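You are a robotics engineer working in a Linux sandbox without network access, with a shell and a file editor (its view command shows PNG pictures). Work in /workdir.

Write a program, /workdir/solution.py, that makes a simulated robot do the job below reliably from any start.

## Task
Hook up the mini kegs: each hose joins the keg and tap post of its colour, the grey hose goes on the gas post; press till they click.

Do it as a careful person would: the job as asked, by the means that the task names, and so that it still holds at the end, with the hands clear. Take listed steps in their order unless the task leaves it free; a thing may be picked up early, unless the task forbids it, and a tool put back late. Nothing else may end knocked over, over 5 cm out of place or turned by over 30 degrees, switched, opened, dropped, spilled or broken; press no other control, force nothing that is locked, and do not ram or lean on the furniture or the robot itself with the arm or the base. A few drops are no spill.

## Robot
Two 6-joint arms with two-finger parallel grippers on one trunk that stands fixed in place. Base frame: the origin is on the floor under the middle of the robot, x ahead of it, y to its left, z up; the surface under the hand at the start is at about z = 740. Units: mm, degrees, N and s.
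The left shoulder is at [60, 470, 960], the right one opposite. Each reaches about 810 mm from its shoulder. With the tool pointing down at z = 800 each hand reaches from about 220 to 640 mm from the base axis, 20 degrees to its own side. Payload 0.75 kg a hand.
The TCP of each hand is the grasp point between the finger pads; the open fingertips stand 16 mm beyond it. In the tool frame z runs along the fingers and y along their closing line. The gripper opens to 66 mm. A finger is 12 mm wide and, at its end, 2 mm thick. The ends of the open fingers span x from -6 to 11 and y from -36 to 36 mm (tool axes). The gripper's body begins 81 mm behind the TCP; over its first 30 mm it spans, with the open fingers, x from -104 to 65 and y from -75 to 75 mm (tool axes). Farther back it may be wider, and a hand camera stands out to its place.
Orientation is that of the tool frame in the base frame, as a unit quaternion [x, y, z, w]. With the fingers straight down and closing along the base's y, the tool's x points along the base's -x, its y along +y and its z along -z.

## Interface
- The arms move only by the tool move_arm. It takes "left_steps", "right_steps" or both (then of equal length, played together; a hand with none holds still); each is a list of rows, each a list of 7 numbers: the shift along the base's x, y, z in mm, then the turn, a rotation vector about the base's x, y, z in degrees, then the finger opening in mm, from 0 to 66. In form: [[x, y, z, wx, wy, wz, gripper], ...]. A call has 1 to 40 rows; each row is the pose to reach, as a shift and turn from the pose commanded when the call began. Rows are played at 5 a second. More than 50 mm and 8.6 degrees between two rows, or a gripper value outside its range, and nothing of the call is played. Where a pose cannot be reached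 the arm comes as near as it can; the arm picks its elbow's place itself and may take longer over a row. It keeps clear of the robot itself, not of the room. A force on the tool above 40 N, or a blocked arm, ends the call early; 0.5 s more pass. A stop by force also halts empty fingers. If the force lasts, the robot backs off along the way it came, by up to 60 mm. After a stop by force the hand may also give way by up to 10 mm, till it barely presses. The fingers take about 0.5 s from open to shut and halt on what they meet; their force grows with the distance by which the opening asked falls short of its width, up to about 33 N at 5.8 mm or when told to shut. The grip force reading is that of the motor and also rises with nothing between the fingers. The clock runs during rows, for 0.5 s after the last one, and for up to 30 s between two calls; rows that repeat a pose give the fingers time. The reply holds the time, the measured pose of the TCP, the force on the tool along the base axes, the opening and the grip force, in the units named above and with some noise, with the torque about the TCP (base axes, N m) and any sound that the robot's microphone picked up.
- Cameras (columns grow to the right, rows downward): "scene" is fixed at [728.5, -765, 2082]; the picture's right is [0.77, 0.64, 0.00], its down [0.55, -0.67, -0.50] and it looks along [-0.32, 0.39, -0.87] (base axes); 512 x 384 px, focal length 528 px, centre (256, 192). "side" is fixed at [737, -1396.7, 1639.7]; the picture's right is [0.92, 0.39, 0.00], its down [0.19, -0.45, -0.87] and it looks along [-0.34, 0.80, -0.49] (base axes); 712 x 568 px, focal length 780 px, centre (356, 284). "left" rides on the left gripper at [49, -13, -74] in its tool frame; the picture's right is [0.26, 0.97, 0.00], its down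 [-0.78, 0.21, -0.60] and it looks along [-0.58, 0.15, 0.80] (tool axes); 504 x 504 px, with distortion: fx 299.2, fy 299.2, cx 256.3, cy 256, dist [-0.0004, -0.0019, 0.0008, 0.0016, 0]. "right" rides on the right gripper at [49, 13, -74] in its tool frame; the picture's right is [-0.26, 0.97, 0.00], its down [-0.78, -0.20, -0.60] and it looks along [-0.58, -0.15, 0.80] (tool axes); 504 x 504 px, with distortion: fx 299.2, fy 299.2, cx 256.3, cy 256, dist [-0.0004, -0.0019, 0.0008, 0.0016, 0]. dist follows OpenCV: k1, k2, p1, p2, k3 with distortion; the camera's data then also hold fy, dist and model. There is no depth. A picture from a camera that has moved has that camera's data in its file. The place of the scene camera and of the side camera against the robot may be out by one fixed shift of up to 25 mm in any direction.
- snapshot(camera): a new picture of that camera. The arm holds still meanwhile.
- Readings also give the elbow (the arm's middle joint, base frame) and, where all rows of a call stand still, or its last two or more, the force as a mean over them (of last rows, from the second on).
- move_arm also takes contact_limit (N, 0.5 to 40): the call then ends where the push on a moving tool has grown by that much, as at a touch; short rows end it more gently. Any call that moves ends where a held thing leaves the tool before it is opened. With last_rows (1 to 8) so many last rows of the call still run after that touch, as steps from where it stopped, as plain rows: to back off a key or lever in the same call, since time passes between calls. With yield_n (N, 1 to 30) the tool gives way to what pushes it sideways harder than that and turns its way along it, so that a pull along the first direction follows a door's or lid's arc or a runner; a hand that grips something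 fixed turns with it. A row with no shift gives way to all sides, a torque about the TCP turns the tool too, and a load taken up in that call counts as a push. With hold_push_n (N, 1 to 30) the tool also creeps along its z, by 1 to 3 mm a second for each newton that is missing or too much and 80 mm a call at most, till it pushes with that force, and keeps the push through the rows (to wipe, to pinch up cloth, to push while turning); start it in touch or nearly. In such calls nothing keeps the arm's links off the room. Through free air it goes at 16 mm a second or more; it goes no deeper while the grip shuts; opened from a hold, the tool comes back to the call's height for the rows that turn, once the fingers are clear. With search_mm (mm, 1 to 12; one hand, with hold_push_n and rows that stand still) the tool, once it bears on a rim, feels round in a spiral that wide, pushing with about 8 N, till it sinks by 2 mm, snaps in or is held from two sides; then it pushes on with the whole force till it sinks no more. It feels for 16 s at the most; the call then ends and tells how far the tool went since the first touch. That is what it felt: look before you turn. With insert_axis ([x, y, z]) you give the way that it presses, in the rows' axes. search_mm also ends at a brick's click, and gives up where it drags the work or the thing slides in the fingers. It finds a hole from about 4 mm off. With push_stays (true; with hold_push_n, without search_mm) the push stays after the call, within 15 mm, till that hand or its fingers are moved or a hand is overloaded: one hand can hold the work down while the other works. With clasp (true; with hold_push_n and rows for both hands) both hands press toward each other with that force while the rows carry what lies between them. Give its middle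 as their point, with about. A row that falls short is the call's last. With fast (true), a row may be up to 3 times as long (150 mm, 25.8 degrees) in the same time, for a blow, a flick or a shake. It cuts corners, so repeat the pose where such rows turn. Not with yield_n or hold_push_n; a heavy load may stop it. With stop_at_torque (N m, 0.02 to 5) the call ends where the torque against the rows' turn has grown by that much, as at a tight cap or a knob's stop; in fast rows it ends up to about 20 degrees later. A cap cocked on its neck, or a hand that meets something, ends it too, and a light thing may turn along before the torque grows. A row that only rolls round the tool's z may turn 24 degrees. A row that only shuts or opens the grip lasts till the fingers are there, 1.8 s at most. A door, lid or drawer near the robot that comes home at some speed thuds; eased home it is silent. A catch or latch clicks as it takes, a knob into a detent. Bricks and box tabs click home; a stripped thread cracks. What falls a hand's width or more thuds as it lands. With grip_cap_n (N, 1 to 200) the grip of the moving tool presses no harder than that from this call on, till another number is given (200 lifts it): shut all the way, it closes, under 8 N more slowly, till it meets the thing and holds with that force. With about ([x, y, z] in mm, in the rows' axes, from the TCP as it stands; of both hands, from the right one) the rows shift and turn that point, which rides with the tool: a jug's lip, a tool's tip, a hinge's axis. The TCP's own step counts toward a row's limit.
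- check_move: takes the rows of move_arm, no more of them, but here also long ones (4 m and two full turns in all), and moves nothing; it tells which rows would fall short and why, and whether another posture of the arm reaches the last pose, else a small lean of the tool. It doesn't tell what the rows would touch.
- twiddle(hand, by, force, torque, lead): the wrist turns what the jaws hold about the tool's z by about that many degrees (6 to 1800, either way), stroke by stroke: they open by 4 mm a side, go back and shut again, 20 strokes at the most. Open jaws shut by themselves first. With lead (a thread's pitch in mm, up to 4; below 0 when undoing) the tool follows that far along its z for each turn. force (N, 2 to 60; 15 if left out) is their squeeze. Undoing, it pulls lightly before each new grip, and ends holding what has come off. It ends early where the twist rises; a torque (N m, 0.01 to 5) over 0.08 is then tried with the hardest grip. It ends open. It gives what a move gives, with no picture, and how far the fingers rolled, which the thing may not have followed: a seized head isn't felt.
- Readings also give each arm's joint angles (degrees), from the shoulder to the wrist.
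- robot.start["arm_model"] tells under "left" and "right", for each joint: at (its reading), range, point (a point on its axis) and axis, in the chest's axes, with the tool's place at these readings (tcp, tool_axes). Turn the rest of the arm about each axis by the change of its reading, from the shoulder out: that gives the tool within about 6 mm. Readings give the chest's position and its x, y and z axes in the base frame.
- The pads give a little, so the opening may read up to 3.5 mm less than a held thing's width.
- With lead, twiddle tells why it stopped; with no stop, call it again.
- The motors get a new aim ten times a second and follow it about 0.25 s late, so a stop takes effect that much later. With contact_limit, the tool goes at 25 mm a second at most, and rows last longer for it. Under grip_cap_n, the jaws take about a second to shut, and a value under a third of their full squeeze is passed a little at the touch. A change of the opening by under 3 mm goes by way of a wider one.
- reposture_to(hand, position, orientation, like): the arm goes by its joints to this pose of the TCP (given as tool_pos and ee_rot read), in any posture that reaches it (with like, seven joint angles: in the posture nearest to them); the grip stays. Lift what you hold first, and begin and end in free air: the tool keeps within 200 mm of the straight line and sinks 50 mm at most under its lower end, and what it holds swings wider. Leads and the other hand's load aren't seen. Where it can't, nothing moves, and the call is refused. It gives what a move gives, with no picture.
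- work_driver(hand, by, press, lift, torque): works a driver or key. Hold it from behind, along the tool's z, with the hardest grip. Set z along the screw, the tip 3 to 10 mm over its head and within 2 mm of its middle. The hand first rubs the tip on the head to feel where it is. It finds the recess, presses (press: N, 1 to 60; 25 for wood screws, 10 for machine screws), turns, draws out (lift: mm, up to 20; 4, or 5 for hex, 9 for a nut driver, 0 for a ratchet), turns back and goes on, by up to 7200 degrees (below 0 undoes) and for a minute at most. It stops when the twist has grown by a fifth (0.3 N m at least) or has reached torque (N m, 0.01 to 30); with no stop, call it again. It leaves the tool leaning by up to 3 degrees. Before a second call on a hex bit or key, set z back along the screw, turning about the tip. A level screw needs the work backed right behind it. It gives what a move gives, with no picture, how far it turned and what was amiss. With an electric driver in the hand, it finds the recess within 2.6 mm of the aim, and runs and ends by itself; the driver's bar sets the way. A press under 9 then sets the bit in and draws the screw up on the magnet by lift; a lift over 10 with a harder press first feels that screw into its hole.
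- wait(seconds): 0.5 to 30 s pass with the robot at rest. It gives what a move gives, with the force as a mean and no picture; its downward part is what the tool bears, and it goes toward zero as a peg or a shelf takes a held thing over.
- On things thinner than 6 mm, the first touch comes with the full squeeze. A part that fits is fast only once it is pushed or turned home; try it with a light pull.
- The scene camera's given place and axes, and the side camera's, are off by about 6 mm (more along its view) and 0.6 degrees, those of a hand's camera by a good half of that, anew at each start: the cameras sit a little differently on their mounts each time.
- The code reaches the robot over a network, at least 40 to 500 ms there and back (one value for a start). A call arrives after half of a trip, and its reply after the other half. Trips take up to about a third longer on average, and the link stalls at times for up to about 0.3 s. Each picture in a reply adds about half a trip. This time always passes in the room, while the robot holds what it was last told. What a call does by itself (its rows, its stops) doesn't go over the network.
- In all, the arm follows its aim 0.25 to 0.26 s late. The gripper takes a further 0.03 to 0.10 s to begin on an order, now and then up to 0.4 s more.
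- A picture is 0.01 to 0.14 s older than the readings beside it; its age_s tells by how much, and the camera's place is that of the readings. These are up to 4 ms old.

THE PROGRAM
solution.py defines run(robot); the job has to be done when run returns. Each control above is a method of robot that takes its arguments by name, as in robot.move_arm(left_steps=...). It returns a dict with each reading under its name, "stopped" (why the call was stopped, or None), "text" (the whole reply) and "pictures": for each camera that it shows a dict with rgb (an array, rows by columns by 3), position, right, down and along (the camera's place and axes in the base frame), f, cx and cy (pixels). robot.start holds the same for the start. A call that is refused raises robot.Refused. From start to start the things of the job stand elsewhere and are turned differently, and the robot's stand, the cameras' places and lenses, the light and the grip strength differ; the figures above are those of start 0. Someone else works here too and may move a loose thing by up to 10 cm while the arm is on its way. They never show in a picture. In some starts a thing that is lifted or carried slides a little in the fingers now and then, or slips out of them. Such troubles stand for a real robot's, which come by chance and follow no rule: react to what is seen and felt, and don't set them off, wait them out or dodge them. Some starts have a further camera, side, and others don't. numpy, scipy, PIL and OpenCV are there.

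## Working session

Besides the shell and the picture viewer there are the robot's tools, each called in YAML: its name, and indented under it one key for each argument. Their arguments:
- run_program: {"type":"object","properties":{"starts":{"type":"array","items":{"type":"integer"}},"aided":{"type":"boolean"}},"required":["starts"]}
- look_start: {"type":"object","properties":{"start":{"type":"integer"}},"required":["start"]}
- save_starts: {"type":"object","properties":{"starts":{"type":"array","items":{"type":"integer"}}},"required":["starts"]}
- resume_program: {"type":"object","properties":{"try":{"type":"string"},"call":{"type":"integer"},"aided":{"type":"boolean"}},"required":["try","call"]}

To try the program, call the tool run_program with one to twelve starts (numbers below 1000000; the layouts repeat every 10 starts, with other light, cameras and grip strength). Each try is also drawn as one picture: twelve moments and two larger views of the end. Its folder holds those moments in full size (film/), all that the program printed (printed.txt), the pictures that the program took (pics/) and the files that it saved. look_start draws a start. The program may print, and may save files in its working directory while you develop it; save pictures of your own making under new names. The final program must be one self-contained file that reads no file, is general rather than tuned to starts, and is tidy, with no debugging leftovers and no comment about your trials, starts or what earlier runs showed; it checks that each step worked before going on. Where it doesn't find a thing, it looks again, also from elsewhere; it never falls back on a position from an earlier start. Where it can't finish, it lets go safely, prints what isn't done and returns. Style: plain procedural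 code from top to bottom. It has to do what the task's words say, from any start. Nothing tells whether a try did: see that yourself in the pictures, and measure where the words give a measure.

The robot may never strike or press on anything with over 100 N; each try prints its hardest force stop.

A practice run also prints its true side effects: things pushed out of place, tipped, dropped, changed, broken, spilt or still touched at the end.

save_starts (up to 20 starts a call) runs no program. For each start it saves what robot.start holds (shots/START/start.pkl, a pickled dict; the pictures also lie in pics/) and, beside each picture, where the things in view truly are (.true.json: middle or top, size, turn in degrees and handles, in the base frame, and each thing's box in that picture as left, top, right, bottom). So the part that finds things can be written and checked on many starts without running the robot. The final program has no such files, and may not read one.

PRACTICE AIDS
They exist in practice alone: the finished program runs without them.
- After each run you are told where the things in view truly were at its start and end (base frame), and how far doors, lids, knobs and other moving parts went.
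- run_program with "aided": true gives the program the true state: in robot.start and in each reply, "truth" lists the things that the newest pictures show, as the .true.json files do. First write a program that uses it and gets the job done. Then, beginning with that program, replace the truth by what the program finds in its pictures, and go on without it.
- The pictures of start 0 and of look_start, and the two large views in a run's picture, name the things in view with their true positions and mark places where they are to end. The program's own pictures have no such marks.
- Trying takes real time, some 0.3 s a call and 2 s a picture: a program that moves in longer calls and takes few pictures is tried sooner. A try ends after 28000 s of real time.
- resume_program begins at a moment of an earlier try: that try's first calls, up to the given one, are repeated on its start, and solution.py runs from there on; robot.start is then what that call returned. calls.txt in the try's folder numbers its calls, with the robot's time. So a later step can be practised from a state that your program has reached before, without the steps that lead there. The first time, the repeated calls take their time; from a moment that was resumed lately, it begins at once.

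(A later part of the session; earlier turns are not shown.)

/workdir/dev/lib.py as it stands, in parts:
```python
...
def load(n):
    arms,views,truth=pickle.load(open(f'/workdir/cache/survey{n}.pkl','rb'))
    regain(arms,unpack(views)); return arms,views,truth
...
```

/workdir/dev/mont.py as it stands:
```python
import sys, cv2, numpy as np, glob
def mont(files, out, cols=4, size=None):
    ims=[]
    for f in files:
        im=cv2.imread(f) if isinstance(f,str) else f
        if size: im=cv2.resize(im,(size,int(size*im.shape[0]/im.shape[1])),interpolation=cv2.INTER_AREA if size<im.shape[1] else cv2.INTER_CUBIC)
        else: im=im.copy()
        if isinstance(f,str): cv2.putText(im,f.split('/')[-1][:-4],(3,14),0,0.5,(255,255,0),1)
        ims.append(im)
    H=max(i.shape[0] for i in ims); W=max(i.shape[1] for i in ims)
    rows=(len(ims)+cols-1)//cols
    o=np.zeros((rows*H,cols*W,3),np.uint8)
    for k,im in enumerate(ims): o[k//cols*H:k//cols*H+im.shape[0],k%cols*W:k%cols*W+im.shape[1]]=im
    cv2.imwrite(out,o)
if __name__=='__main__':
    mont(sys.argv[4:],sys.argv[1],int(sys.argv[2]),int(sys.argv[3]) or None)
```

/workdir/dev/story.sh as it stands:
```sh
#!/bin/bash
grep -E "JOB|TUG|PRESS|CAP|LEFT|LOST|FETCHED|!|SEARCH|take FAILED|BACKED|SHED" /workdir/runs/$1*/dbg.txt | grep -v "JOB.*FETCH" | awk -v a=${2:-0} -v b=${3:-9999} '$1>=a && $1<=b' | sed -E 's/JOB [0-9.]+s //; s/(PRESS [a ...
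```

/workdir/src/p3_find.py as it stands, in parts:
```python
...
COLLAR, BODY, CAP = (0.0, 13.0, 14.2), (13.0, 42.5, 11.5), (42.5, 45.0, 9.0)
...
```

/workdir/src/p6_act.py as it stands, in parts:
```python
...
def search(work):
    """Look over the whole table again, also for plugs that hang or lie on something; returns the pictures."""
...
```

View /workdir/v/a.png

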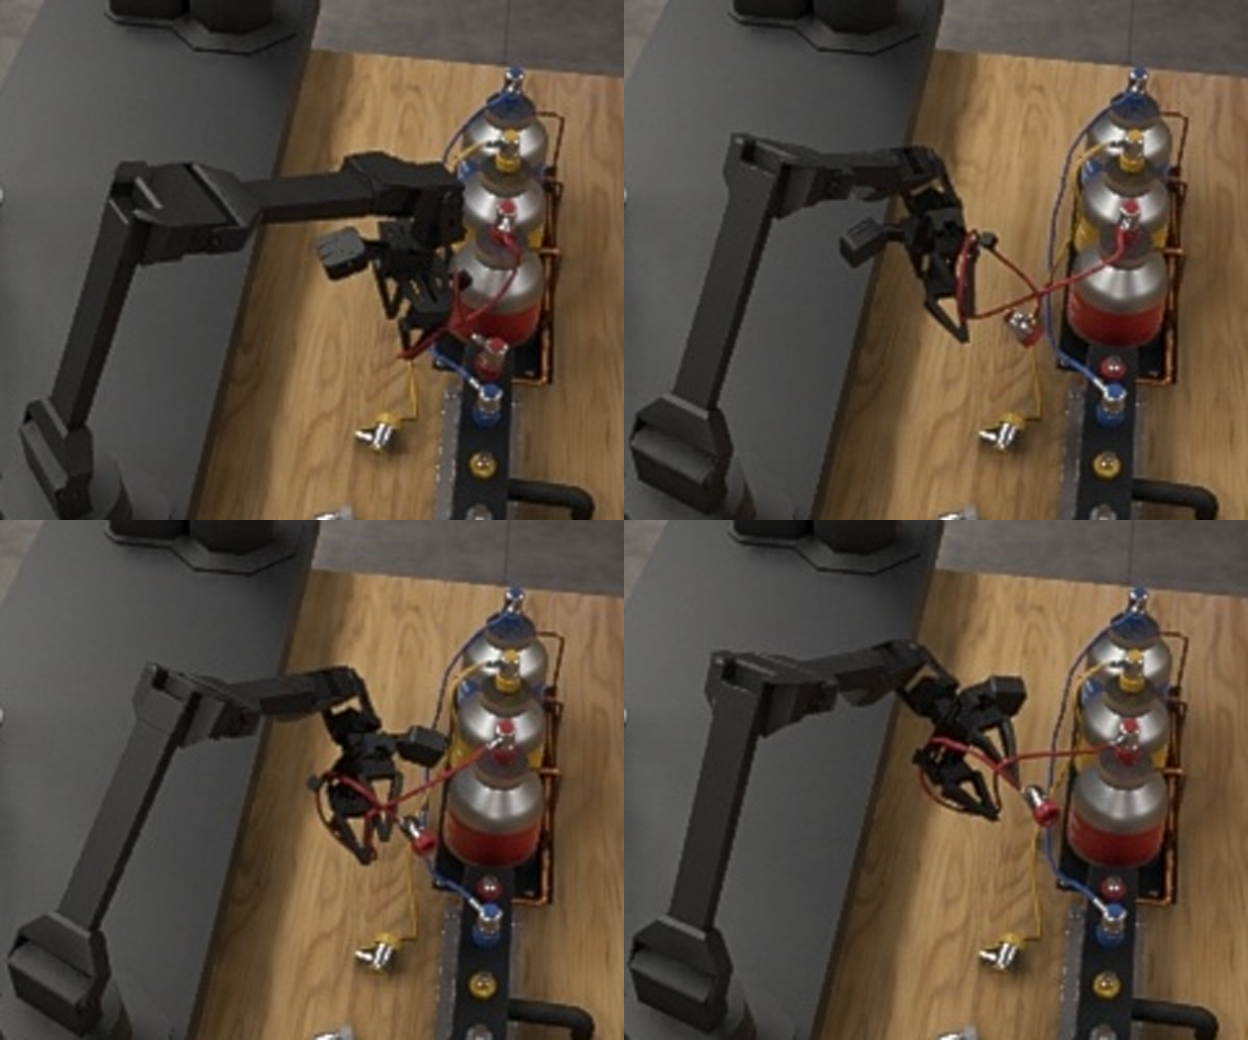

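View /workdir/runs/057_start280/film.png

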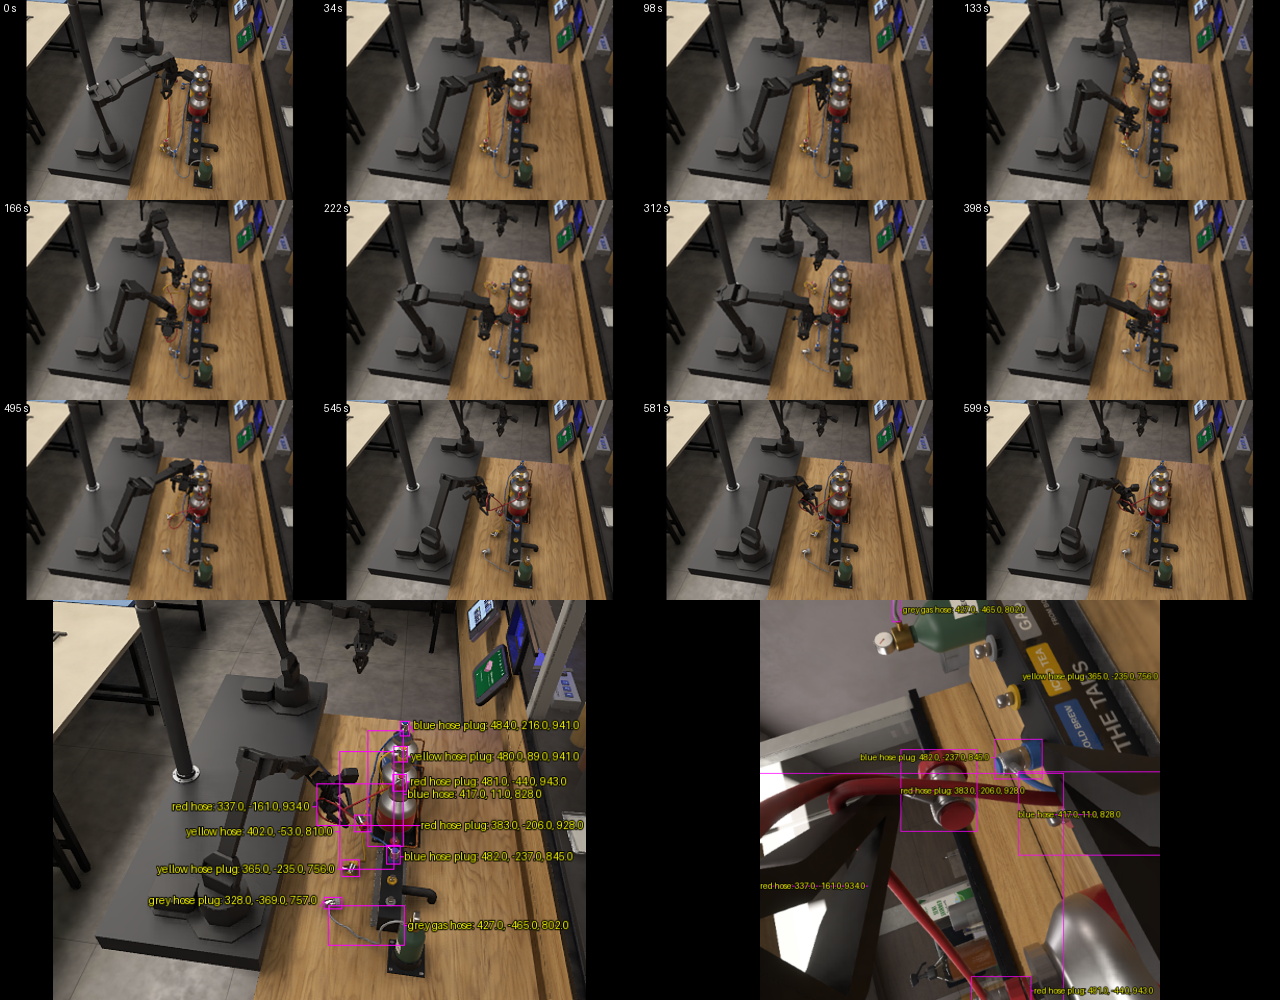

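```bash
cd /workdir && awk '$1>=415 && $1<=705' runs/057_start230/dbg.txt | cut -c1-250; echo ...; awk '$1>=1085 && $1<=1250' runs/057_start230/dbg.txt | cut -c1-250; grep " on red" runs/057_start230/dbg.txt | tail -12
```

```text
 419  stock 0.6s [61, 62, 63] red[334 190 755] t94 b-98 m0.47; blu[371 141 762] t0 b-5 m0.52 | all 5
 419   hoses red n41 lead53 w81 c61; blu n41 lead-54 w-83 c190;
 419 JOB 2.4s SEAT keg red left (7, -70, 180, 0) 8.2 red[334 190 755] t94 b-98 m0.47   
 426   refit #64 [ 0.2  0.1 -0.9] q0.86
 432   grip 29.4
 434   hand #65 open28.8 None q0.00 0.28
 441   hand #66 open28.8 None q0.02 0.36
 443   hand #67 open28.8 pad[-0.5  1.1  0.7] lean-74 roll-9.6 q0.00 0.96
 443   post [-0.5  1.6  0.7] q0.79
 451   PRESS MISS b179 20/8N<23,t1> 20/10N<23,t1> [2.7 0. ] n3
 456   hand #68 open28.8 pad[-0.4  1.3  0. ] lean-74 roll-8.4 q0.94 0.94
 456   post [-0.5  1.5  0.8] q0.77
 466   PRESS MISS b178 15/6N<17,t0> 14/12N<17,t0> 14/10N<17,t1> 14/0N<17,t0> [1.5 0.8] n5
 470   hand #69 open28.4 pad[-0.2  1.1 -0.6] lean-74 roll-7.4 q0.94 1.00
 470   post [-0.9  1.1  0.5] q0.71
 486   PRESS ON b178 13/4N<15,t2> 11/8N<14,t1> 11/9N<13,t0> 11/13N<13,t0> 7/17N<10,t1> 7/20N<9,t2> 8/-1N<11,t3> [ 2.7 -0.7] n8
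 486   hand #70 open28.4 pad[-0.1  1.  -0.7] lean-75 roll-6.9 q0.96 0.96
 502   refit #71 [-0.3 -0.7  2.7] q0.76
 519   refit #72 [ 2.1 -1.7  1.3] q0.27
 519   CAP False 9 -3/10N<9,t16>(3,-2) -3/20N<9,t18>(4,-4) -4/17N<8,t20>(5,-5) -4/2N<9,t21>(6,-5) r [ 6.  -4.9]|
 528  on red [484 -44 919] [73, 74] [-0.4 -0.9 10.7] t17 m0.39
 535   refit #75 [-1.2 -3.8  0.5] q0.12
 538   refit #76 [-0.1 -0.8 -0.6] q0.18
 538   CAP False 11 
 538   hoses red n41 lead75 w116 c68;
 538 JOB 2.1s SEAT keg red right (27, 30, 180, 0) 0.4 red[487 -51 951] t17 b-165 m0.39   
 545   refit #77 [0.4 1.  0.2] q0.86
 554   grip 22.8
 555   hand #78 open22.8 pad[ 0.4 -0.  26.5] lean30 roll0.1 q0.92 0.91
 557   hand #79 open22.8 pad[ 0.3 -0.1 26.6] lean30 roll0.2 q0.92 0.91
 557   post [-0.8 -0.6  0.7] q0.56
 570   PRESS ON b-180 14/3N<14,t0> 6/10N<6,t0> 5/8N<6,t0> 5/14N<5,t1> 5/14N<5,t1> 4/20N<5,t1> 6/1N<6,t1> [ 1.1 -0.4] n8
 570   hand #80 open23.2 pad[ 0.3  0.2 26.4] lean30 roll-0.7 q0.98 0.98
 577   refit #81 [-0.9 -0.6  1.2] q0.83
 607   refit #82 [ 0.   1.6 -2.4] q0.88
 630   CAP False 7 -1/12N<6,t5>(1,1) -2/18N<6,t6>(1,0) -2/22N<6,t7>(1,0) -3/23N<6,t7>(2,0) -3/22N<5,t4>(1,2) -4/27N<4,t6>(1,1) -4/26N<4,t6>(2,1) -4/29N<4,t5>(1,2) -4/28N<4,t6>(1,0) -4/22N<4,t7>(1,0) -3/-2N<4,t4>(1,1) r [1.2 1.3]| -1/10N<5,t3>(2,0) -1
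 646  on red [484 -44 919] [83, 84] [-0.5 -1.2  5.7] t3 m0.54
 652   refit #85 [-2.1 -3.8  2.4] q0.72
 678   refit #86 [-1.4 -2.   0.6] q0.74
 701   CAP False 6 -3/10N<5,t4>(0,0) -3/15N<5,t4>(1,-0) -3/19N<5,t4>(0,-1) -4/19N<4,t4>(1,-1) -4/18N<4,t4>(1,-0) -4/20N<4,t6>(-0,-2) -4/20N<4,t6>(0,-2) -4/22N<4,t5>(-1,-2) -5/22N<4,t7>(-3,-5) -5/24N<4,t7>(-2,-5) -4/0N<4,t5>(-2,-3) r [-2.  -3.3]| -1/1
 701   hoses red n41 lead63 w39 c33;
...
1090  stock 1.5s [126, 127] red[485 -52 950] t1 b-122 m0.18 | all 3
1090   hoses red n41 lead-14 w-24 c22;
1090 JOB 1.5s SEAT keg red right (27, 30, 165, -12) 5.2 red[485 -52 950] t1 b-122 m0.18   
1099   refit #128 [-6.2  3.6 -1.1] q0.65
1104   grip 23.7
1105     ! ['right'] row 4 (right hand): the held thing left the tool snap TEXT [ 476.6  -48.1 1005.8] 0.0
1105   LOST red[483 -53 762] t0 b-122 m0.00
1117  stock 0.4s [129, 130]  | all 2
1117   hoses
1169  on red [484 -44 919] [131, 142, 144] [-0.1 -0.5  3. ] t3 m0.40
1178   refit #151 [-1.3 -1.2  1.1] q0.83
1204   refit #152 [-2.8 -0.8 -1. ] q0.91
1226   CAP False 3 -2/10N<2,t1>(1,-1) -4/19N<0,t0>(1,-0) -4/19N<0,t0>(0,-0) -4/26N<-1,t0>(1,-0) -4/28N<-1,t0>(1,0) -5/25N<-1,t0>(0,-0) -4/26N<-1,t0>(0,-0) -4/27N<-1,t0>(0,-0) -4/30N<0,t0>(-0,-1) -5/27N<-1,t0>(0,-1) -2/0N<-1,t0>(-0,-1) r [-0.2 -0.8]| 
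1226   hoses red n41 lead36 w39 c5;
1226  stock 4.7s [148, 149, 150] red[485 -45 944] t3 b-139 m0.40; yel[ 328 -227  757] t89 b76 m0.41; gre[ 330 -444  753] t98 b-92 m0.34 | all 3
1226 SEARCHED
1226 JOB 1.6s SEAT keg red right (27, 30, 180, -12) 4.9 red[485 -45 944] t3 b-139 m0.40   
1235   refit #153 [-2.7 -1.3 -0.8] q0.93
1243   grip 24.9
1245     ! ['right'] row 4 (right hand): the held thing left the tool None  [ 479.2  -42.7 1003.4] 0.1
1245   LOST red[484 -47 762] t0 b-139 m0.00
 528  on red [484 -44 919] [73, 74] [-0.4 -0.9 10.7] t17 m0.39
 646  on red [484 -44 919] [83, 84] [-0.5 -1.2  5.7] t3 m0.54
1169  on red [484 -44 919] [131, 142, 144] [-0.1 -0.5  3. ] t3 m0.40
1308  on red [484 -44 919] [156, 167, 169] [ 0.2 -0.4  1.3] t3 m0.42
1712  on red [ 482 -174  823] [234, 235, 236] [ 0.4 -0.1 -2.1] t1 m0.49
1719  on red [484 -44 919] [237, 238] [-0.1 -2.5  2.4] t2 m0.48
1854  on red [484 -44 919] [246, 257, 259] [-0.1 -0.6 -0.9] t1 m0.43
2311  on red [ 482 -174  823] [335, 336, 337] [ 0.5 -0.2 -1.8] t1 m0.51
2318  on red [484 -44 919] [338, 339] [-0.2 -2.6  2.2] t2 m0.46
2450  on red [484 -44 919] [347, 358, 360] [ 0.3  0.  -0.5] t1 m0.49
2551  on red [ 482 -174  823] [372, 373, 374] [ 0.4 -0.4 -1.8] t1 m0.48
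2557  on red [484 -44 919] [375, 376] [-0.6 -1.3 -0.2] t1 m0.51
```

```bash
cd /workdir && for s in 240 250 260 270; do echo == $s; dev/story.sh 057_start$s 0 9999 100; done
```

```text
== 240
 105 WRENCH tap red right 26 0 0 0 0 red[ 314 -315 762] t2 b70 m0.55 -160 26 0 0 0
 177 TUG True [7 7 6 7 8 10 11 11 10 15 17 19 -3 8 15 13 16 8 5 4 3 -4] [23.1 22]
 190 LEFT yel[336 108 764] t0 b175 m0.00
 217 PRESS ok b135
 254 SEAT keg yellow left 27 15 180 0 0 yel[336 109 763] t1 b171 m0.59 
 276 LOST yel[334 112 762] t0 b170 m0.00
 289 SEAT keg yellow left 27 15 195 0 0 yel[338 114 763] t1 b150 m0.62 
 321 PRESS ON b135
 342 CAP True 3
 356 SEAT tap blue right 26 0 195 0 0 blu[ 380 -387 760] t0 b84 m0.55 
 392 PRESS ON b180
 410 CAP True 3
 425 SEAT keg blue left 27 30 15 0 0 blu[376 180 762] t1 b15 m0.54 
 459 PRESS ok b-120
 473 SEAT keg red left 26 45 30 0 3 red[294 188 767] t34 b111 m0.62 
 510 PRESS ok b-120
 531 SEAT tap yellow right 26 0 15 0 0 yel[ 279 -195 762] t1 b-15 m0.56 
 567 PRESS ok b90
 634 SEARCHED
 678 FETCHED tap grey right 10 hidden None at [ 313 -423 778] to [ 360 -371. 775]
 689 STAND tap grey right 7 90 0 0 12 gre[ 326 -341 753] t98 b-38 m0.45 
 704 LOST gre[ 333 -327 762] t0 b-37 m0.00
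 722 STAND tap grey right 7 90 0 0 12 gre[ 327 -339 753] t96 b-44 m0.40 
 771 LEFT gre[ 339 -307 753] t90 b-72 m0.00
 785 JOB None [gre[ 272 -312 754] t106 b-92 m0.17]
 833 SEARCHED
 893 FETCHED tap grey right 13 hidden 0 at [ 333 -372 778] to [ 350 -378 786]
 903 SEAT tap grey right 7 70 0 0 7 gre[ 306 -335 754] t89 b-71 m0.47 
 936 PRESS ON b-88
 965 CAP True 3
== 250
 96 WRENCH tap red right 26 0 0 0 0 red[ 314 -316 762] t2 b69 m0.55 -160 26 0 0 0
 145 TUG True [8 8 12 13 9 8 13 11 12 5 4 4 4 -4] [23.0 23]
 157 LEFT yel[338 109 765] t0 b176 m0.00
 187 PRESS ok b120
 238 STAND tap grey right 26 0 0 -12 4 gre[ 338 -367 764] t13 b-28 m0.38 
 261 LEFT gre[ 351 -463 764] t0 b1 m0.00
 269 STAND tap grey right 27 -20 0 0 6 gre[ 351 -459 764] t17 b-0 m0.35 
 292 LEFT gre[ 350 -564 764] t1 b-11 m0.00
 326 SEAT tap blue right 26 0 195 0 0 blu[ 382 -550 759] t0 b80 m0.30 
 354 ! [right] row 2 right hand: the arm was blocked None [ 490 -262 884] 23.5
 359 ! [right] row 2 right hand: the arm was blocked None [ 494. -262 886] 23.4
 367 ! [right] row 1 right hand: the arm was blocked None [ 491 -255 888] 23.2
 376 ! [right] row 1 right hand: the arm was blocked None [ 490 -256 887] 23.5
 385 ! [right] row 1 right hand: the arm was blocked None [ 491 -256 886. ] 23.4
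 406 LEFT blu[ 350 -425 762] t0 b155 m0.00
 445 FETCHED tap grey right 10 hidden None at [ 318 -417 807] to [ 317 -492 786]
 472 SEAT tap blue right 26 0 195 0 0 blu[ 351 -426 760] t0 b157 m0.42 
 483 ! [right] row 3 right hand: 41 N None [ 372 -429 787] 44.4
 486 take FAILED
 495 SEAT tap blue right 27 15 345 0 2 blu[ 358 -425 760] t0 b156 m0.52 
 526 PRESS ok b135
 540 SEAT keg blue left 27 30 0 0 0 blu[378 27 762] t1 b20 m0.53 
 570 PRESS ok b-105
 594 SEAT keg yellow left 27 15 195 0 0 yel[337 114 763] t1 b151 m0.53 
 625 PRESS ON b136
 643 CAP True 3
 657 SEAT keg red left 25 58 15 0 5 red[349 175 755] t92 b-147 m0.42 
 689 PRESS ON b168
 714 CAP True 6
 725 SEAT tap yellow right 8 55 0 0 8 yel[ 290 -176 756] t90 b122 m0.20 
 762 PRESS ok b156
 781 SEAT tap grey right 7 70 345 0 9 gre[ 324 -504 753] t96 b73 m0.41 
 814 PRESS ON b143
 839 CAP True 3
== 260
 103 WRENCH tap red right 26 0 0 0 0 red[ 314 -315 761] t2 b69 m0.55 -160 26 0 0 0
 174 TUG True [10 10 14 17 21 23 -2 5 7 6 8 9 11 13 15 16 15 18 4 3 3 3 -3] [22.9 22]
 186 LEFT yel[336 109 764] t0 b175 m0.00
 212 PRESS ok b120
 260 STAND tap grey right 26 0 0 0 4 gre[ 339 -364 764] t14 b-32 m0.33 
 287 LEFT gre[ 351 -462 762] t0 b1 m0.00
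 311 SEAT keg yellow left 27 15 180 0 0 yel[335 109 762] t1 b-172 m0.61 
 347 PRESS ON b150
 366 CAP True 3
 382 SEAT tap yellow right 8 -55 195 0 9 yel[ 366 -213 755] t93 b108 m0.41 
 435 PRESS ON b138
 450 CAP False 8
 515 SEARCHED
 598 FETCHED tap yellow right 10 hidden 1 at [ 493 -352 850] to [ 358 -262 775]
 616 SEAT tap yellow right 7 70 0 0 11 yel[ 379 -252 754] t93 b-17 m0.38 
 658 LEFT yel[ 338 -201 755] t90 b-64 m0.00
 667 SEAT tap yellow right 9 45 0 0 7 yel[ 356 -225 756] t90 b-34 m0.52 
 718 PRESS ok b140
 739 SEAT tap blue right 26 0 195 0 0 blu[ 381 -378 761] t0 b76 m0.51 
 771 PRESS ok b180
 788 SEAT keg blue left 27 15 345 0 0 blu[376 175 762] t0 b-12 m0.52 
 822 PRESS ok b-105
 835 SEAT keg red left 27 30 165 -12 3 red[312 202 762] t0 b131 m0.60 
 873 PRESS ok b150
 888 SEAT tap grey right 27 15 165 0 0 gre[ 349 -462 763] t4 b-8 m0.39 
 926 PRESS ok b-134
== 270
 105 WRENCH tap red right 26 0 0 0 0 red[ 315 -315 763] t2 b69 m0.53 -160 26 0 0 0
 175 TUG True [6 6 7 8 9 10 11 11 14 15 14 17 17 16 20 0 4 4 4 3 -4] [22.7 22]
 189 LEFT yel[336 109 765] t1 b175 m0.00
 215 PRESS ok b135
 271 STAND tap grey right 26 0 0 -12 4 gre[ 342 -367 764] t11 b-31 m0.32 
 298 LEFT gre[ 350 -463 764] t1 b1 m0.00
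 307 SEAT tap blue right 26 0 180 0 0 blu[ 381 -451 761] t0 b92 m0.54 
 343 PRESS ok b180
 361 SEAT keg blue left 27 30 0 0 0 blu[376 134 763] t1 b17 m0.52 
 397 PRESS ok b-106
 424 SEAT keg yellow left 27 15 195 0 0 yel[330 112 763] t1 b141 m0.59 
 460 PRESS ON b135
 481 CAP True 4
 545 ! [right] row 2 right hand: 40 N None [ 377. -223 791] 4.2
 550 FETCHED tap yellow right 10 hidden None at [ 305 -223 793] to [ 374 -234 775]
 570 SEAT tap yellow right 9 -45 195 0 10 yel[ 371 -229 754] t95 b90 m0.36 
 595 LOST yel[ 385 -239 762] t0 b78 m0.00
 608 SEAT tap yellow right 8 -55 180 0 9 yel[ 386 -258 754] t94 b-125 m0.49 
 629 take FAILED
 648 SEAT keg red left 26 45 30 0 3 red[306 201 768] t34 b123 m0.64 
 686 PRESS ok b-121
 747 FETCHED tap yellow right 13 hidden None at [ 367 -236 763. ] to [ 322 -223 791]
 763 SEAT tap yellow right 8 -55 180 0 6 yel[ 311 -254 755] t93 b91 m0.53 
 825 LEFT yel[ 341 -215 757] t91 b-72 m0.00
 837 SEAT tap yellow right 7 -70 150 0 12 yel[ 330 -225 758] t108 b-63 m0.46 
 877 PRESS ON b176
 893 LEFT yel[ 327 -286 754] t90 b-108 m0.00
 907 SEAT tap yellow right 8 -55 195 0 6 yel[ 327 -282 758] t84 b-123 m0.59 
 951 PRESS ON b99
 973 LEFT yel[ 332 -254 756] t91 b-66 m0.00
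 987 SEAT tap yellow right 8 -55 165 0 11 yel[ 317 -267 757] t102 b-48 m0.38 
1026 PRESS ON b171
1050 PRESS ON b125
1072 LEFT yel[ 306 -338 754] t91 b-74 m0.00
1085 SEAT tap yellow right 8 -55 165 0 14 yel[ 314 -331 755] t96 b-60 m0.48 
1131 PRESS ON b155
1166 PRESS ON b-175
1189 LEFT yel[ 317 -292 755] t91 b-107 m0.00
1242 FETCHED tap yellow right 17 hidden None at [ 315 -215 761] to [ 388 -247 808. ]
1259 SEAT tap yellow right 8 -55 180 0 6 yel[ 333 -282 754] t95 b78 m0.51 
1304 PRESS ok b165
1351 FETCHED tap grey right 10 hidden None at [ 323 -505 782] to [ 367 -447 775]
1361 SEAT tap grey right 8 -55 165 0 10 gre[ 346 -397 753] t96 b-65 m0.41 
1416 LEFT gre[ 351 -350 755] t90 b-166 m0.00
1428 SEAT tap grey right 7 -70 195 0 9 gre[ 329 -357 754] t95 b-104 m0.50 
1464 PRESS ON b145
1496 CAP True 3
```

```bash
cd /workdir && awk '$1>=160 && $1<=445' runs/057_start280/dbg.txt | grep -E "stock|JOB" | cut -c1-220; for s in 230 250 260 270; do echo == $s; awk '$1>=160 && $1<=300' runs/057_start$s/dbg.txt | grep -E "stock" | cut -c1-200; done
```

```text
 212  stock 1.4s [32, 33, 34] yel[ 372 -156  754] t95 b153 m0.45; blu[ 416 -273  759] t96 b-98 m0.22; gre[ 350 -368  764] t15 b-42 m0.31 | all 6
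 235  stock 1.0s [35, 36, 37] red[309 183 767] t31 b169 m0.45; yel[319 123 767] t9 b114 m0.52; blu[375 181 763] t0 b28 m0.50 | all 6
 247  stock 1.1s [38, 39, 40] red[308 184 767] t31 b172 m0.59; blu[375 181 762] t1 b27 m0.50 | all 6
 247 JOB 1.3s SEAT keg blue left (27, 30, 0, 0) 0.6 blu[375 181 762] t1 b27 m0.50   
 299  stock 1.1s [44, 45, 46] red[308 184 767] t31 b171 m0.48; yel[318 123 765] t7 b114 m0.51 | all 5
 299 JOB 1.5s SEAT keg yellow left (27, -20, 345, 0) 2.1 yel[318 123 765] t7 b114 m0.51   
 375  stock 1.3s [50, 51, 52] yel[ 325 -130  765] t69 b-100 m0.26; blu[ 384 -336  762] t1 b90 m0.49; gre[ 320 -367  759] t77 b-76 m0.21 | all 4
 390  stock 1.2s [53, 54, 55] yel[ 334 -146  760] t118 b-175 m0.26; blu[ 384 -336  762] t1 b89 m0.51; gre[ 323 -366  756] t95 b-83 m0.30 | all 4
 390 JOB 1.7s SEAT tap blue right (26, 0, 345, 0) 0.2 blu[ 384 -336  762] t1 b89 m0.51   
 443  stock 0.7s [59, 60, 61] red[308 183 768] t33 b167 m0.58 | all 3
 443 JOB 1.7s SEAT keg red left (26, 45, 30, 0) 2.8 red[308 183 768] t33 b167 m0.58   
== 230
 214  stock 1.4s [32, 33, 34] yel[ 345 -246  754] t94 b-117 m0.40; gre[ 338 -367  763] t14 b-36 m0.31 | all 6
 233  stock 0.9s [35, 36, 37] red[333 190 754] t97 b37 m0.50; yel[344  86 762] t2 b31 m0.59; blu[377 180 761] t0 b30 m0.50 | all 6
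 248  stock 1.3s [38, 39, 40] blu[ 373 -380  763] t10 b70 m0.46; gre[ 337 -368  763] t8 b-27 m0.22 | all 6
 282  stock 1.2s [44, 45, 46] blu[ 394 -445  761] t9 b82 m0.21; gre[ 354 -447  760] t5 b-4 m0.16 | all 6
== 250
 198  stock 2.0s [32, 33, 34] yel[ 298 -189  754] t94 b-67 m0.39; gre[ 337 -368  763] t13 b-33 m0.32 | all 6
 221  stock 0.9s [35, 36, 37] red[349 176 754] t93 b-125 m0.58; yel[337 115 763] t1 b151 m0.60; blu[378 180 761] t0 b29 m0.44 | all 6
 238  stock 1.3s [38, 39, 40] yel[ 268 -186  754] t90 b86 m0.35; blu[ 372 -378  763] t10 b66 m0.45; gre[ 338 -367  764] t13 b-28 m0.38 | all 6
 269  stock 1.1s [44, 45, 46] blu[ 386 -449  763] t10 b86 m0.43; gre[ 351 -459  764] t17 b-0 m0.35 | all 6
== 260
 224  stock 1.7s [32, 33, 34] yel[ 366 -234  754] t95 b-94 m0.53; gre[ 339 -363  764] t14 b-35 m0.32 | all 6
 245  stock 0.7s [35, 36, 37] red[312 202 763] t0 b108 m0.64; yel[335 109 763] t1 b-172 m0.60; blu[376 181 762] t0 b30 m0.53 | all 6
 260  stock 1.5s [38, 39, 40] blu[ 373 -379  764] t11 b69 m0.46; gre[ 339 -364  764] t14 b-32 m0.33 | all 6
 296  stock 0.9s [44, 45, 46] blu[ 381 -378  761] t0 b79 m0.54; gre[ 349 -462  763] t5 b-8 m0.41 | all 6
== 270
 228  stock 1.4s [32, 33, 34] yel[ 303 -248  755] t95 b-125 m0.36; gre[ 341 -368  763] t11 b-33 m0.38 | all 6
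 252  stock 0.9s [35, 36, 37] red[305 200 768] t34 b123 m0.46; yel[330 112 765] t1 b144 m0.59; blu[376 181 763] t0 b28 m0.49 | all 6
 271  stock 1.3s [38, 39, 40] blu[ 378 -382  762] t6 b75 m0.44; gre[ 342 -367  764] t11 b-31 m0.32 | all 6
```

```bash
cd /workdir && awk '$1>=755 && $1<=1305' runs/057_start270/dbg.txt | grep -vE "hoses|stock" | cut -c1-190
```

```text
 763 JOB 0.4s SEAT tap yellow right (8, -55, 180, 0) 6.9 yel[ 311 -254  755] t93 b91 m0.53   
 773   refit #90 [ 1.3 -0.3  0.8] q0.91
 781   grip 29.3
 782   hand #91 open29.4 pad[ 0.3 -0.4 11.5] lean-69 roll4.5 q0.26 1.00
 800   hand #92 open28.7 pad[ 3.2 -0.8 12.2] lean-91 roll2.8 q0.46 0.96
 800   post [-0.  -1.8  0.4] q0.91
 811   hand #93 open28.5 pad[ 3.2 -0.9 12.1] lean-91 roll3.2 q1.00 0.98
 816   settle off [-0.8 -3.1 -2.4] (3, 1.5)
 825   LEFT yel[ 341 -215  757] t91 b-72 m0.00
 837 JOB 0.5s SEAT tap yellow right (7, -70, 150, 0) 12.4 yel[ 330 -225  758] t108 b-63 m0.46   
 847   refit #97 [-0.3  0.9 -0.4] q0.95
 854   grip 30.5
 856   hand #98 open30.5 pad[ 3.5 -3.6  6.4] lean-71 roll13.0 q0.12 0.67
 864   hand #99 open30.5 pad[ 2.2 -1.6  5.8] lean-73 roll10.3 q0.80 0.98
 864   post [ 1.  -1.5  0.7] q0.84
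 877   PRESS ON b176 13/9N<14,t1> 10/20N<15,t11> 10/11N<14,t11> 9/17N<14,t11> 8/21N<14,t13> 5/21N<12,t22> 6/-2N<12,t23> [0.8 2.7] n8
 877   hand #100 open28.8 pad[ 0.6 -0.7 -1.3] lean-93 roll3.1 q0.02 0.91
 885   hand #101 open28.8 pad[ 1.1 -0.5 -1.1] lean-93 roll2.6 q1.00 1.00
 893   LEFT yel[ 327 -286  754] t90 b-108 m0.00
 907 JOB 0.3s SEAT tap yellow right (8, -55, 195, 0) 6.9 yel[ 327 -282  758] t84 b-123 m0.59   
 919   refit #105 [-0.2  1.1  0.1] q0.76
 925   grip 28.3
 927   hand #106 open28.3 pad[-1.  -0.2  5.7] lean-58 roll-1.0 q0.57 0.87
 938   hand #107 open28.3 pad[-0.7 -0.3  5.8] lean-58 roll-0.9 q0.83 0.80
 938   post [-0.  -1.5 -0. ] q0.90
 951   PRESS ON b99 14/15N<15,t1> 5/19N<8,t20> 5/14N<8,t20> 5/17N<8,t20> 5/19N<8,t21> 3/19N<8,t21> 4/-2N<8,t20> [2.4 3.1] n8
 951   hand #108 open28.0 pad[-4.2 -0.3  1.7] lean-80 roll0.1 q0.10 0.83
 964   hand #109 open28.0 pad[-4.3 -0.4  1.8] lean-80 roll0.4 q0.92 0.92
 970   settle off [ 0.4 -7.5 -2.3] (3, 1.5)
 973   LEFT yel[ 332 -254  756] t91 b-66 m0.00
 987 JOB 0.2s SEAT tap yellow right (8, -55, 165, 0) 11.0 yel[ 317 -267  757] t102 b-48 m0.38   
 998   refit #113 [ 0.   0.8 -0.7] q0.75
1005   grip 28.6
1006   hand #114 open28.4 pad[1.6 0.6 7. ] lean-55 roll0.1 q0.71 0.78
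1015   hand #115 open28.8 pad[2.7 0.2 7.3] lean-54 roll0.3 q0.84 0.86
1015   post [ 0.8 -1.1 -0. ] q0.75
1026   PRESS ON b171 15/12N<15,t1> 7/22N<10,t18> 7/12N<10,t18> 7/16N<10,t18> 7/21N<9,t18> 6/22N<9,t18> 6/-1N<9,t18> [0.  2.2] n8
1026   hand #116 open28.6 pad[-0.2  0.9  4. ] lean-76 roll-1.2 q0.19 0.83
1032   hand #117 open28.6 pad[1.3 0.4 4.1] lean-75 roll-0.8 q0.83 0.92
1032   post [-0.1 -2.   0.3] q0.78
1050   PRESS ON b125 14/14N<15,t3> 6/16N<9,t24> 6/8N<9,t24> 6/14N<9,t25> 6/19N<9,t25> 4/20N<9,t26> 4/-3N<9,t26> [-0.3  1.1] n8
1050   hand #118 open28.5 pad[-2.1 -0.4 -0.8] lean-101 roll0.3 q0.09 0.96
1062   hand #119 open28.5 pad[-2.2 -0.3 -0.7] lean-101 roll0.4 q0.96 0.58
1072   LEFT yel[ 306 -338  754] t91 b-74 m0.00
1085 JOB 0.2s SEAT tap yellow right (8, -55, 165, 0) 14.4 yel[ 314 -331  755] t96 b-60 m0.48   
1095   refit #123 [-0.9 -0.5 -0.2] q0.73
1104   settle off [-2.8  0.9 -0.8] (1.5, 1.2)
1106   grip 29.0
1107   hand #124 open28.6 pad[0.8 0.4 6.4] lean-56 roll0.6 q0.62 0.75
1118   hand #125 open28.6 pad[0.3 0.  6.2] lean-56 roll0.5 q0.68 0.81
1118   post [-0.5 -1.7 -0. ] q0.90
1131   PRESS ON b155 12/13N<10,t8> 8/24N<8,t15> 9/12N<8,t15> 9/14N<8,t15> 9/17N<8,t16> 8/22N<8,t16> 9/-2N<8,t15> [1.3 1.1] n8
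1131   hand #126 open28.5 pad[-1.7  1.3  7. ] lean-75 roll-1.9 q0.17 0.66
1151   hand #127 open28.5 pad[ 0.8 -0.6  7.7] lean-70 roll0.8 q0.76 1.00
1151   post [-0.4 -1.9  0.1] q0.92
1166   PRESS ON b-175 13/12N<14,t1> 7/18N<9,t24> 7/12N<9,t24> 7/14N<9,t25> 7/17N<9,t25> 6/19N<8,t26> 7/-5N<8,t26> [0.5 2.1] n8
1166   hand #128 open28.4 pad[-0.5 -0.5  5.8] lean-97 roll0.1 q0.10 0.87
1179   hand #129 open28.4 pad[-0.5 -0.5  5.6] lean-97 roll0.3 q1.00 1.00
1184   settle off [-5.9  4.5 -0.9] (3, 1.5)
1189   LEFT yel[ 317 -292  755] t91 b-107 m0.00
1204 JOB 0.9s FETCH tap yellow right (array([ 315.2, -215.1,  761.3]), np.float64(962.7134706382838), array([ 388.1, -247.8,  808. ])) 17.3 yel[ 300 -293  757] t105 b-59 m0.45   
1220   grip 3.2
1234   draw [ 315.2 -215.1  962.7] off [0.6 0.4 0.1] 3.2 [ 0.2  0.8 -5.8]
1239   draw [ 388.1 -247.8  962.8] off [0.6 0.5 0.6] 3.2 [-8.1 -6.1 -2.5]
1242  FETCHED ('tap', 'yellow') right 17.3 hidden None at [ 315.2 -215.1  761.3] lean 15 top 963 [ 388.1 -247.8  808. ] [-37.  -44.7 -80. ]
1259 JOB 0.2s SEAT tap yellow right (8, -55, 180, 0) 6.2 yel[ 333 -282  754] t95 b78 m0.51   
1268   refit #136 [ 0.9 -0.4  0.9] q0.84
1274   grip 29.2
1276   hand #137 open29.2 pad[-1.3  0.2  8.1] lean-57 roll0.6 q0.92 0.92
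1292   hand #138 open29.2 pad[-1.2  0.2  8.1] lean-57 roll0.5 q0.81 0.90
1292   post [ 1.1 -1.2  0. ] q0.90
1304   PRESS ok b165 4/11N<4,t0> 4/14N<4,t0> 3/17N<3,t0> 0/22N<1,t1>* 1/-0N<1,t1> [-1.2  0.4] n8
```

```bash
cd /workdir && cat > dev/t63.py <<'EOF'
import glob,re,sys,collections
rows=[]
for f in sorted(glob.glob('/workdir/runs/0[4-9]*/dbg.txt')):
    L=open(f).read().split('\n'); hand=None; job=None; k=0
    for i,l in enumerate(L):
        if ' JOB ' in l: job=l; k=0
        m=re.search(r'hand #(\d+) open([\d.]+) pad\[(.*?)\] lean(-?\d+) roll(-?[\d.]+)',l)
        if m: hand=m
        if 'PRESS' in l and hand:
            nxt=re.search(r'hand #(\d+) open([\d.]+) pad\[(.*?)\] lean(-?\d+) roll(-?[\d.]+)',L[i+1])
            res=l.split()[2]
            cap=next((x.split()[2] for x in L[i+1:i+7] if ' CAP ' in x),'-')
            rows.append((f.split('/')[3],int(l.split()[0]),float(hand[2]),int(hand[4]),k,res,cap,nxt and int(nxt[4])-int(hand[4]),' '.join(job.split()[4:7]),hand[1],hand[3])); k+=1
c=collections.defaultdict(collections.Counter)
for r in rows:
    kind='body' if r[2]<26.5 else 'collar+' if r[3]>0 else 'collar-'
    c[kind,min(r[4],2)][r[5] if r[5]!='ON' else 'ON'+r[6]]+=1
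for k in sorted(c): print(k,dict(c[k]))
for r in rows:
    if r[2]>=26.5: print(*r)
EOF
python dev/t63.py
```

```text
Traceback (most recent call last):
  File "/workdir/dev/t63.py", line 13, in <module>
    rows.append((f.split('/')[3],int(l.split()[0]),float(hand[2]),int(hand[4]),k,res,cap,nxt and int(nxt[4])-int(hand[4]),' '.join(job.split()[4:7]),hand[1],hand[3])); k+=1
                                                                                                                                   ^^^^^^^^^
AttributeError: 'NoneType' object has no attribute 'split'
```

```bash
cd /workdir && sed -i "s/job=None/job=''/" dev/t63.py && python dev/t63.py | cut -c1-110
```

```text
('body', 0) {'ONTrue': 76, 'ok': 125, 'MISS': 9, 'ON-': 4, 'ONFalse': 13}
('body', 1) {'ON-': 2, 'ok': 1, 'ONFalse': 4, 'MISS': 2, 'ONTrue': 1}
('body', 2) {'MISS': 1, 'ON-': 1}
('collar+', 0) {'ONFalse': 2, 'ON-': 2, 'ok': 9, 'MISS': 2, 'ONTrue': 4}
('collar+', 1) {'MISS': 2}
('collar+', 2) {'ONTrue': 1, 'MISS': 1}
('collar-', 0) {'ok': 9, 'ONTrue': 12, 'ON-': 7, 'ONFalse': 2, 'MISS': 1}
('collar-', 1) {'MISS': 1, 'ON-': 2}
('collar-', 2) {'ONFalse': 1}
043_start139 1029 28.5 -58 0 ok - None keg yellow left 143 -0.6 -0.   6.8
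043_start139 1113 28.9 -56 0 ON True -2 tap yellow right 152 1.1 0.4 7.1
044_start130 1724 28.6 55 0 ON False 0 tap yellow right 224 -1.1  0.4  6.5
044_start130 2368 28.7 50 0 ON False -1 tap yellow right 321 -1.5 -2.2 19.9
044_start140 807 28.3 -56 0 ON True -2 tap yellow right 98 -2.  -0.2  6.8
044_start140 981 28.9 -71 0 ok - None tap grey right 119 -0.7 -0.2  5.8
045_start143 778 29.6 -57 0 ON - -104 tap red right 124 -0.4  0.1  8.5
045_start143 851 29.5 -72 0 ON - -77 tap red right 134 -1.6  0.1  7.6
045_start143 919 28.5 -58 0 ON - -67 tap red right 143 -0.7  0.4  7.4
045_start143 1027 29.2 -58 0 ON True -2 tap red right 155 -1.2  0.3  7.5
045_start144 1001 28.9 69 0 ON - 19 tap red right 162 0.8 0.2 5.4
045_start144 1095 28.8 -68 0 ON True -3 tap red right 174  0.7 -0.4  8.4
045_start146 814 29.2 58 0 ok - None tap grey right 137 -0.2  0.8  4.8
045_start150 439 28.5 48 0 ok - None keg red left 76 -2.6  0.2  7.6
045_start150 905 29.4 -71 0 ok - None keg yellow left 158 -2.   0.1  6.8
047_start152 929 28.4 52 0 MISS - 0 tap blue right 143 -0.7 -0.3  3.6
047_start152 938 28.5 52 1 MISS - 0 tap blue right 144 -0.2 -0.9  3.5
047_start152 953 28.4 52 2 ON True 0 tap blue right 145  0.1 -1.1  2.9
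047_start152 1197 28.6 -69 0 ON True -1 tap yellow right 169 -0.4  1.6 14.9
047_start154 466 29.3 45 0 ON True None keg yellow right 58 -0.3 -0.1  9.3
047_start154 1085 28.5 -72 0 ON True None tap red right 143 -3.2  0.3  2.5
047_start154 1258 28.6 90 0 ok - None keg red right 155 -3.7  0.2  9.8
047_start160 686 30.0 -72 0 ON False -6 keg yellow left 89 0.1 0.4 5.3
047_start160 1116 28.7 -47 0 ok - None tap yellow right 161 -2.1 -0.3  7.5
047_start160 1264 29.1 -70 0 ok - None tap grey right 183 -0.4 -0.7  6.8
050_start156 1170 28.7 57 0 ok - None tap blue right 150 -2.7 -0.7 11.4
050_start156 1228 28.8 57 0 ON True None tap grey right 157 -2.4  1.   7.1
050_start180 1395 29.1 55 0 ok - None keg red right 251 0.6 0.1 6.8
050_start180 1896 29.2 70 0 ok - None tap yellow right 287  0.8 -0.4  4.4
050_start180 2445 28.2 -71 0 ON True 0 tap grey right 395 -1.1 -0.1  7.3
050_start190 1280 28.7 -53 0 ON True 0 tap grey right 204  0.9 -1.3 14.9
051_start200 1765 29.2 -71 0 ok - None keg yellow left 313 -0.4  0.1  5.6
051_start200 2376 29.2 70 0 ON - 20 tap blue right 384  0.3 -0.2  8.3
051_start210 1238 28.5 -47 0 ON True -6 tap yellow right 193 -0.8 -0.1  8.4
051_start210 2106 28.4 70 0 ok - None tap red right 334  1.  -0.3  5.7
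051_start210 2226 28.8 70 0 MISS - 0 keg red right 344 0.1 0.3 6.4
051_start210 2236 28.2 70 1 MISS - 1 keg red right 345 -0.1  0.3  6.2
051_start210 2251 28.2 71 2 MISS - None keg red right 346 -0.   0.2  5.9
051_start220 1416 28.4 -90 0 ON True 0 keg yellow left 270 -0.5  0.5  4.9
055_start200 499 28.9 -56 0 ON True 0 tap blue right 72  0.2 -0.2  6.9
055_start210 516 28.5 -72 0 ok - None keg yellow left 73 -0.6  0.6  4.3
057_start230 451 28.8 -74 0 MISS - 0 keg red left 67 -0.5  1.1  0.7
057_start230 466 28.8 -74 1 MISS - 0 keg red left 68 -0.4  1.3  0. 
057_start230 486 28.4 -74 2 ON False -1 keg red left 69 -0.2  1.1 -0.6
057_start230 2277 29.4 -70 0 ok - None tap grey right 331 -0.7 -0.3  6.4
057_start240 936 29.2 70 0 ON True None tap grey right 142  1.1 -0.   6.5
057_start250 762 27.9 70 0 ok - None tap yellow right 111 -2.6  3.9 21.1
057_start250 814 29.8 79 0 ON True None tap grey right 119 -0.5  1.   2.9
057_start260 435 26.7 -58 0 ON False None tap yellow right 62 -5.2  7.7  9.8
057_start260 718 30.4 41 0 ok - None tap yellow right 104 -1.3 -0.1  6.3
057_start270 877 30.5 -73 0 ON - -20 tap yellow right 99  2.2 -1.6  5.8
057_start270 951 28.3 -58 0 ON - -22 tap yellow right 107 -0.7 -0.3  5.8
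057_start270 1026 28.8 -54 0 ON - -22 tap yellow right 115 2.7 0.2 7.3
057_start270 1050 28.6 -75 1 ON - -26 tap yellow right 117 1.3 0.4 4.1
057_start270 1131 28.6 -56 0 ON - -19 tap yellow right 125 0.3 0.  6.2
057_start270 1166 28.5 -70 1 ON - -27 tap yellow right 127  0.8 -0.6  7.7
057_start270 1304 29.2 -57 0 ok - None tap yellow right 138 -1.2  0.2  8.1
057_start270 1464 28.9 -71 0 ON True None tap grey right 160 -1.5 -0.5  4.7
```

```bash
cd /workdir && cat dev/lib.py | head -50; cat > dev/t64.py <<'EOF'
import sys,pickle,cv2,numpy as np
a,p,V=pickle.load(open('/workdir/runs/%s/views.pkl'%sys.argv[1],'rb'))
ims=[]
for n in map(int,sys.argv[2].split(',')):
    im=cv2.imdecode(V[n]['rgb'],1)[...,::-1].copy(); cv2.putText(im,'%d %ds'%(n,V[n]['clock']),(5,20),0,0.6,(255,255,255),2); ims.append(im)
while len(ims)%3: ims.append(ims[0]*0)
cv2.imwrite('/workdir/v/a.png',np.vstack([np.hstack(ims[i:i+3]) for i in range(0,len(ims),3)]))
EOF
python dev/t64.py 057_start270 107,108,115,125,126,138
```

```text
import pickle, sys, glob, time
sys.path.insert(0,'/workdir/dev')
for _f in sorted(glob.glob('/workdir/src/p*.py')): exec(compile(open(_f).read(),_f,'exec'))
from mont import mont
np.set_printoptions(precision=1,suppress=True,linewidth=200)
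def unpack(views):
    for v in views: v['rgb']=cv2.imdecode(v['rgb'],1)
    return views
def regain(arms,V):
    for h in HANDS: arms[h]['gain']=colour_gain([v for v in V[:20] if v['hand']==h]); arms[h]['sounds']=[]
    for v in V: v['gain']=arms[v['hand']]['gain']
def load(n):
    arms,views,truth=pickle.load(open(f'/workdir/cache/survey{n}.pkl','rb'))
    regain(arms,unpack(views)); return arms,views,truth
def true_plugs(truth):
    out=[]
    for t in truth:
        if 'plug' in t['name']:
            b=towards(t['yaw']-90); out.append((t['name'].split()[0],np.array(t['centre'])-4.5*b,t['yaw']-90,t['tilt']))
    return out
def bgr(v): return np.ascontiguousarray(v['rgb'][...,::-1])
def crop(v,p,half=60,size=220):
    px=project(v,p); s=v['focal'][0]/np.linalg.norm(v['camera'][0]-p)*half; k=size/2/s
    M=np.array([[k,0,size/2-px[0]*k],[0,k,size/2-px[1]*k]])
    return cv2.warpAffine(bgr(v),M,(size,size),flags=cv2.INTER_CUBIC),lambda P:(project(v,P)*k+M[:,2])
def draw_plug(im,f,pl,col=(0,255,0)):
    for part in (COLLAR,CAP):
        cv2.polylines(im,[cv2.convexHull((f(rims(pl['place'],pl['axis'],part))*8).astype(np.int32))],True,col,1,cv2.LINE_AA,3)
    if pl.get('barb') is not None:
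        b=pl['place']+32*pl['axis']; cv2.polylines(im,[(f(np.array([b+12*pl['barb'],b+35*pl['barb']]))*8).astype(np.int32)],False,(255,0,255),1,cv2.LINE_AA,3)
def load_run(name):
    arms,posts,V=pickle.load(open(glob.glob(f'/workdir/runs/{name}*/views.pkl')[0],'rb'))
    for v in V: v['rgb']=cv2.imdecode(v['rgb'],1)
    if arms and 'gain' not in arms['left']: regain(arms,V)
    return arms,posts,V
def mark(v,plugs):
    im=bgr(v).copy()
    for p in plugs:
        if project(v,middle(p)).min()>0: draw_plug(im,lambda P:project(v,P),p)
    cv2.putText(im,str(v.get('n','')),(5,20),0,.7,(255,255,0),2)
    return im
HC=[(40,40,255),(0,220,255),(255,120,30),(200,200,200)]
def cloud(P,C,spot,half=110,k=1.5,plugs=()):
    n=int(2*half*k); top=np.zeros((n,n,3),np.uint8)+30; side=np.zeros((int(150*k),n,3),np.uint8)+50
    for i in np.argsort(P[:,2]):
        p=P[i]-spot; cv2.circle(top,(int(n/2-p[1]*k),int(n/2-p[0]*k)),2,tuple(c*(.45+.55*min(1,(P[i,2]-TABLE)/70)) for c in HC[C[i]]),-1)
        cv2.circle(side,(int(n/2-p[1]*k),int(side.shape[0]-(P[i,2]-TABLE)*k-3)),2,HC[C[i]],-1)
    for pl in plugs:
        draw_plug(top,lambda Q:n/2-(Q-spot)[...,1::-1]*k,pl); draw_plug(side,lambda Q:np.stack([n/2-(Q-spot)[...,1]*k,side.shape[0]-3-(Q[...,2]-TABLE)*k],-1),pl)
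    return np.vstack([top,side])
```

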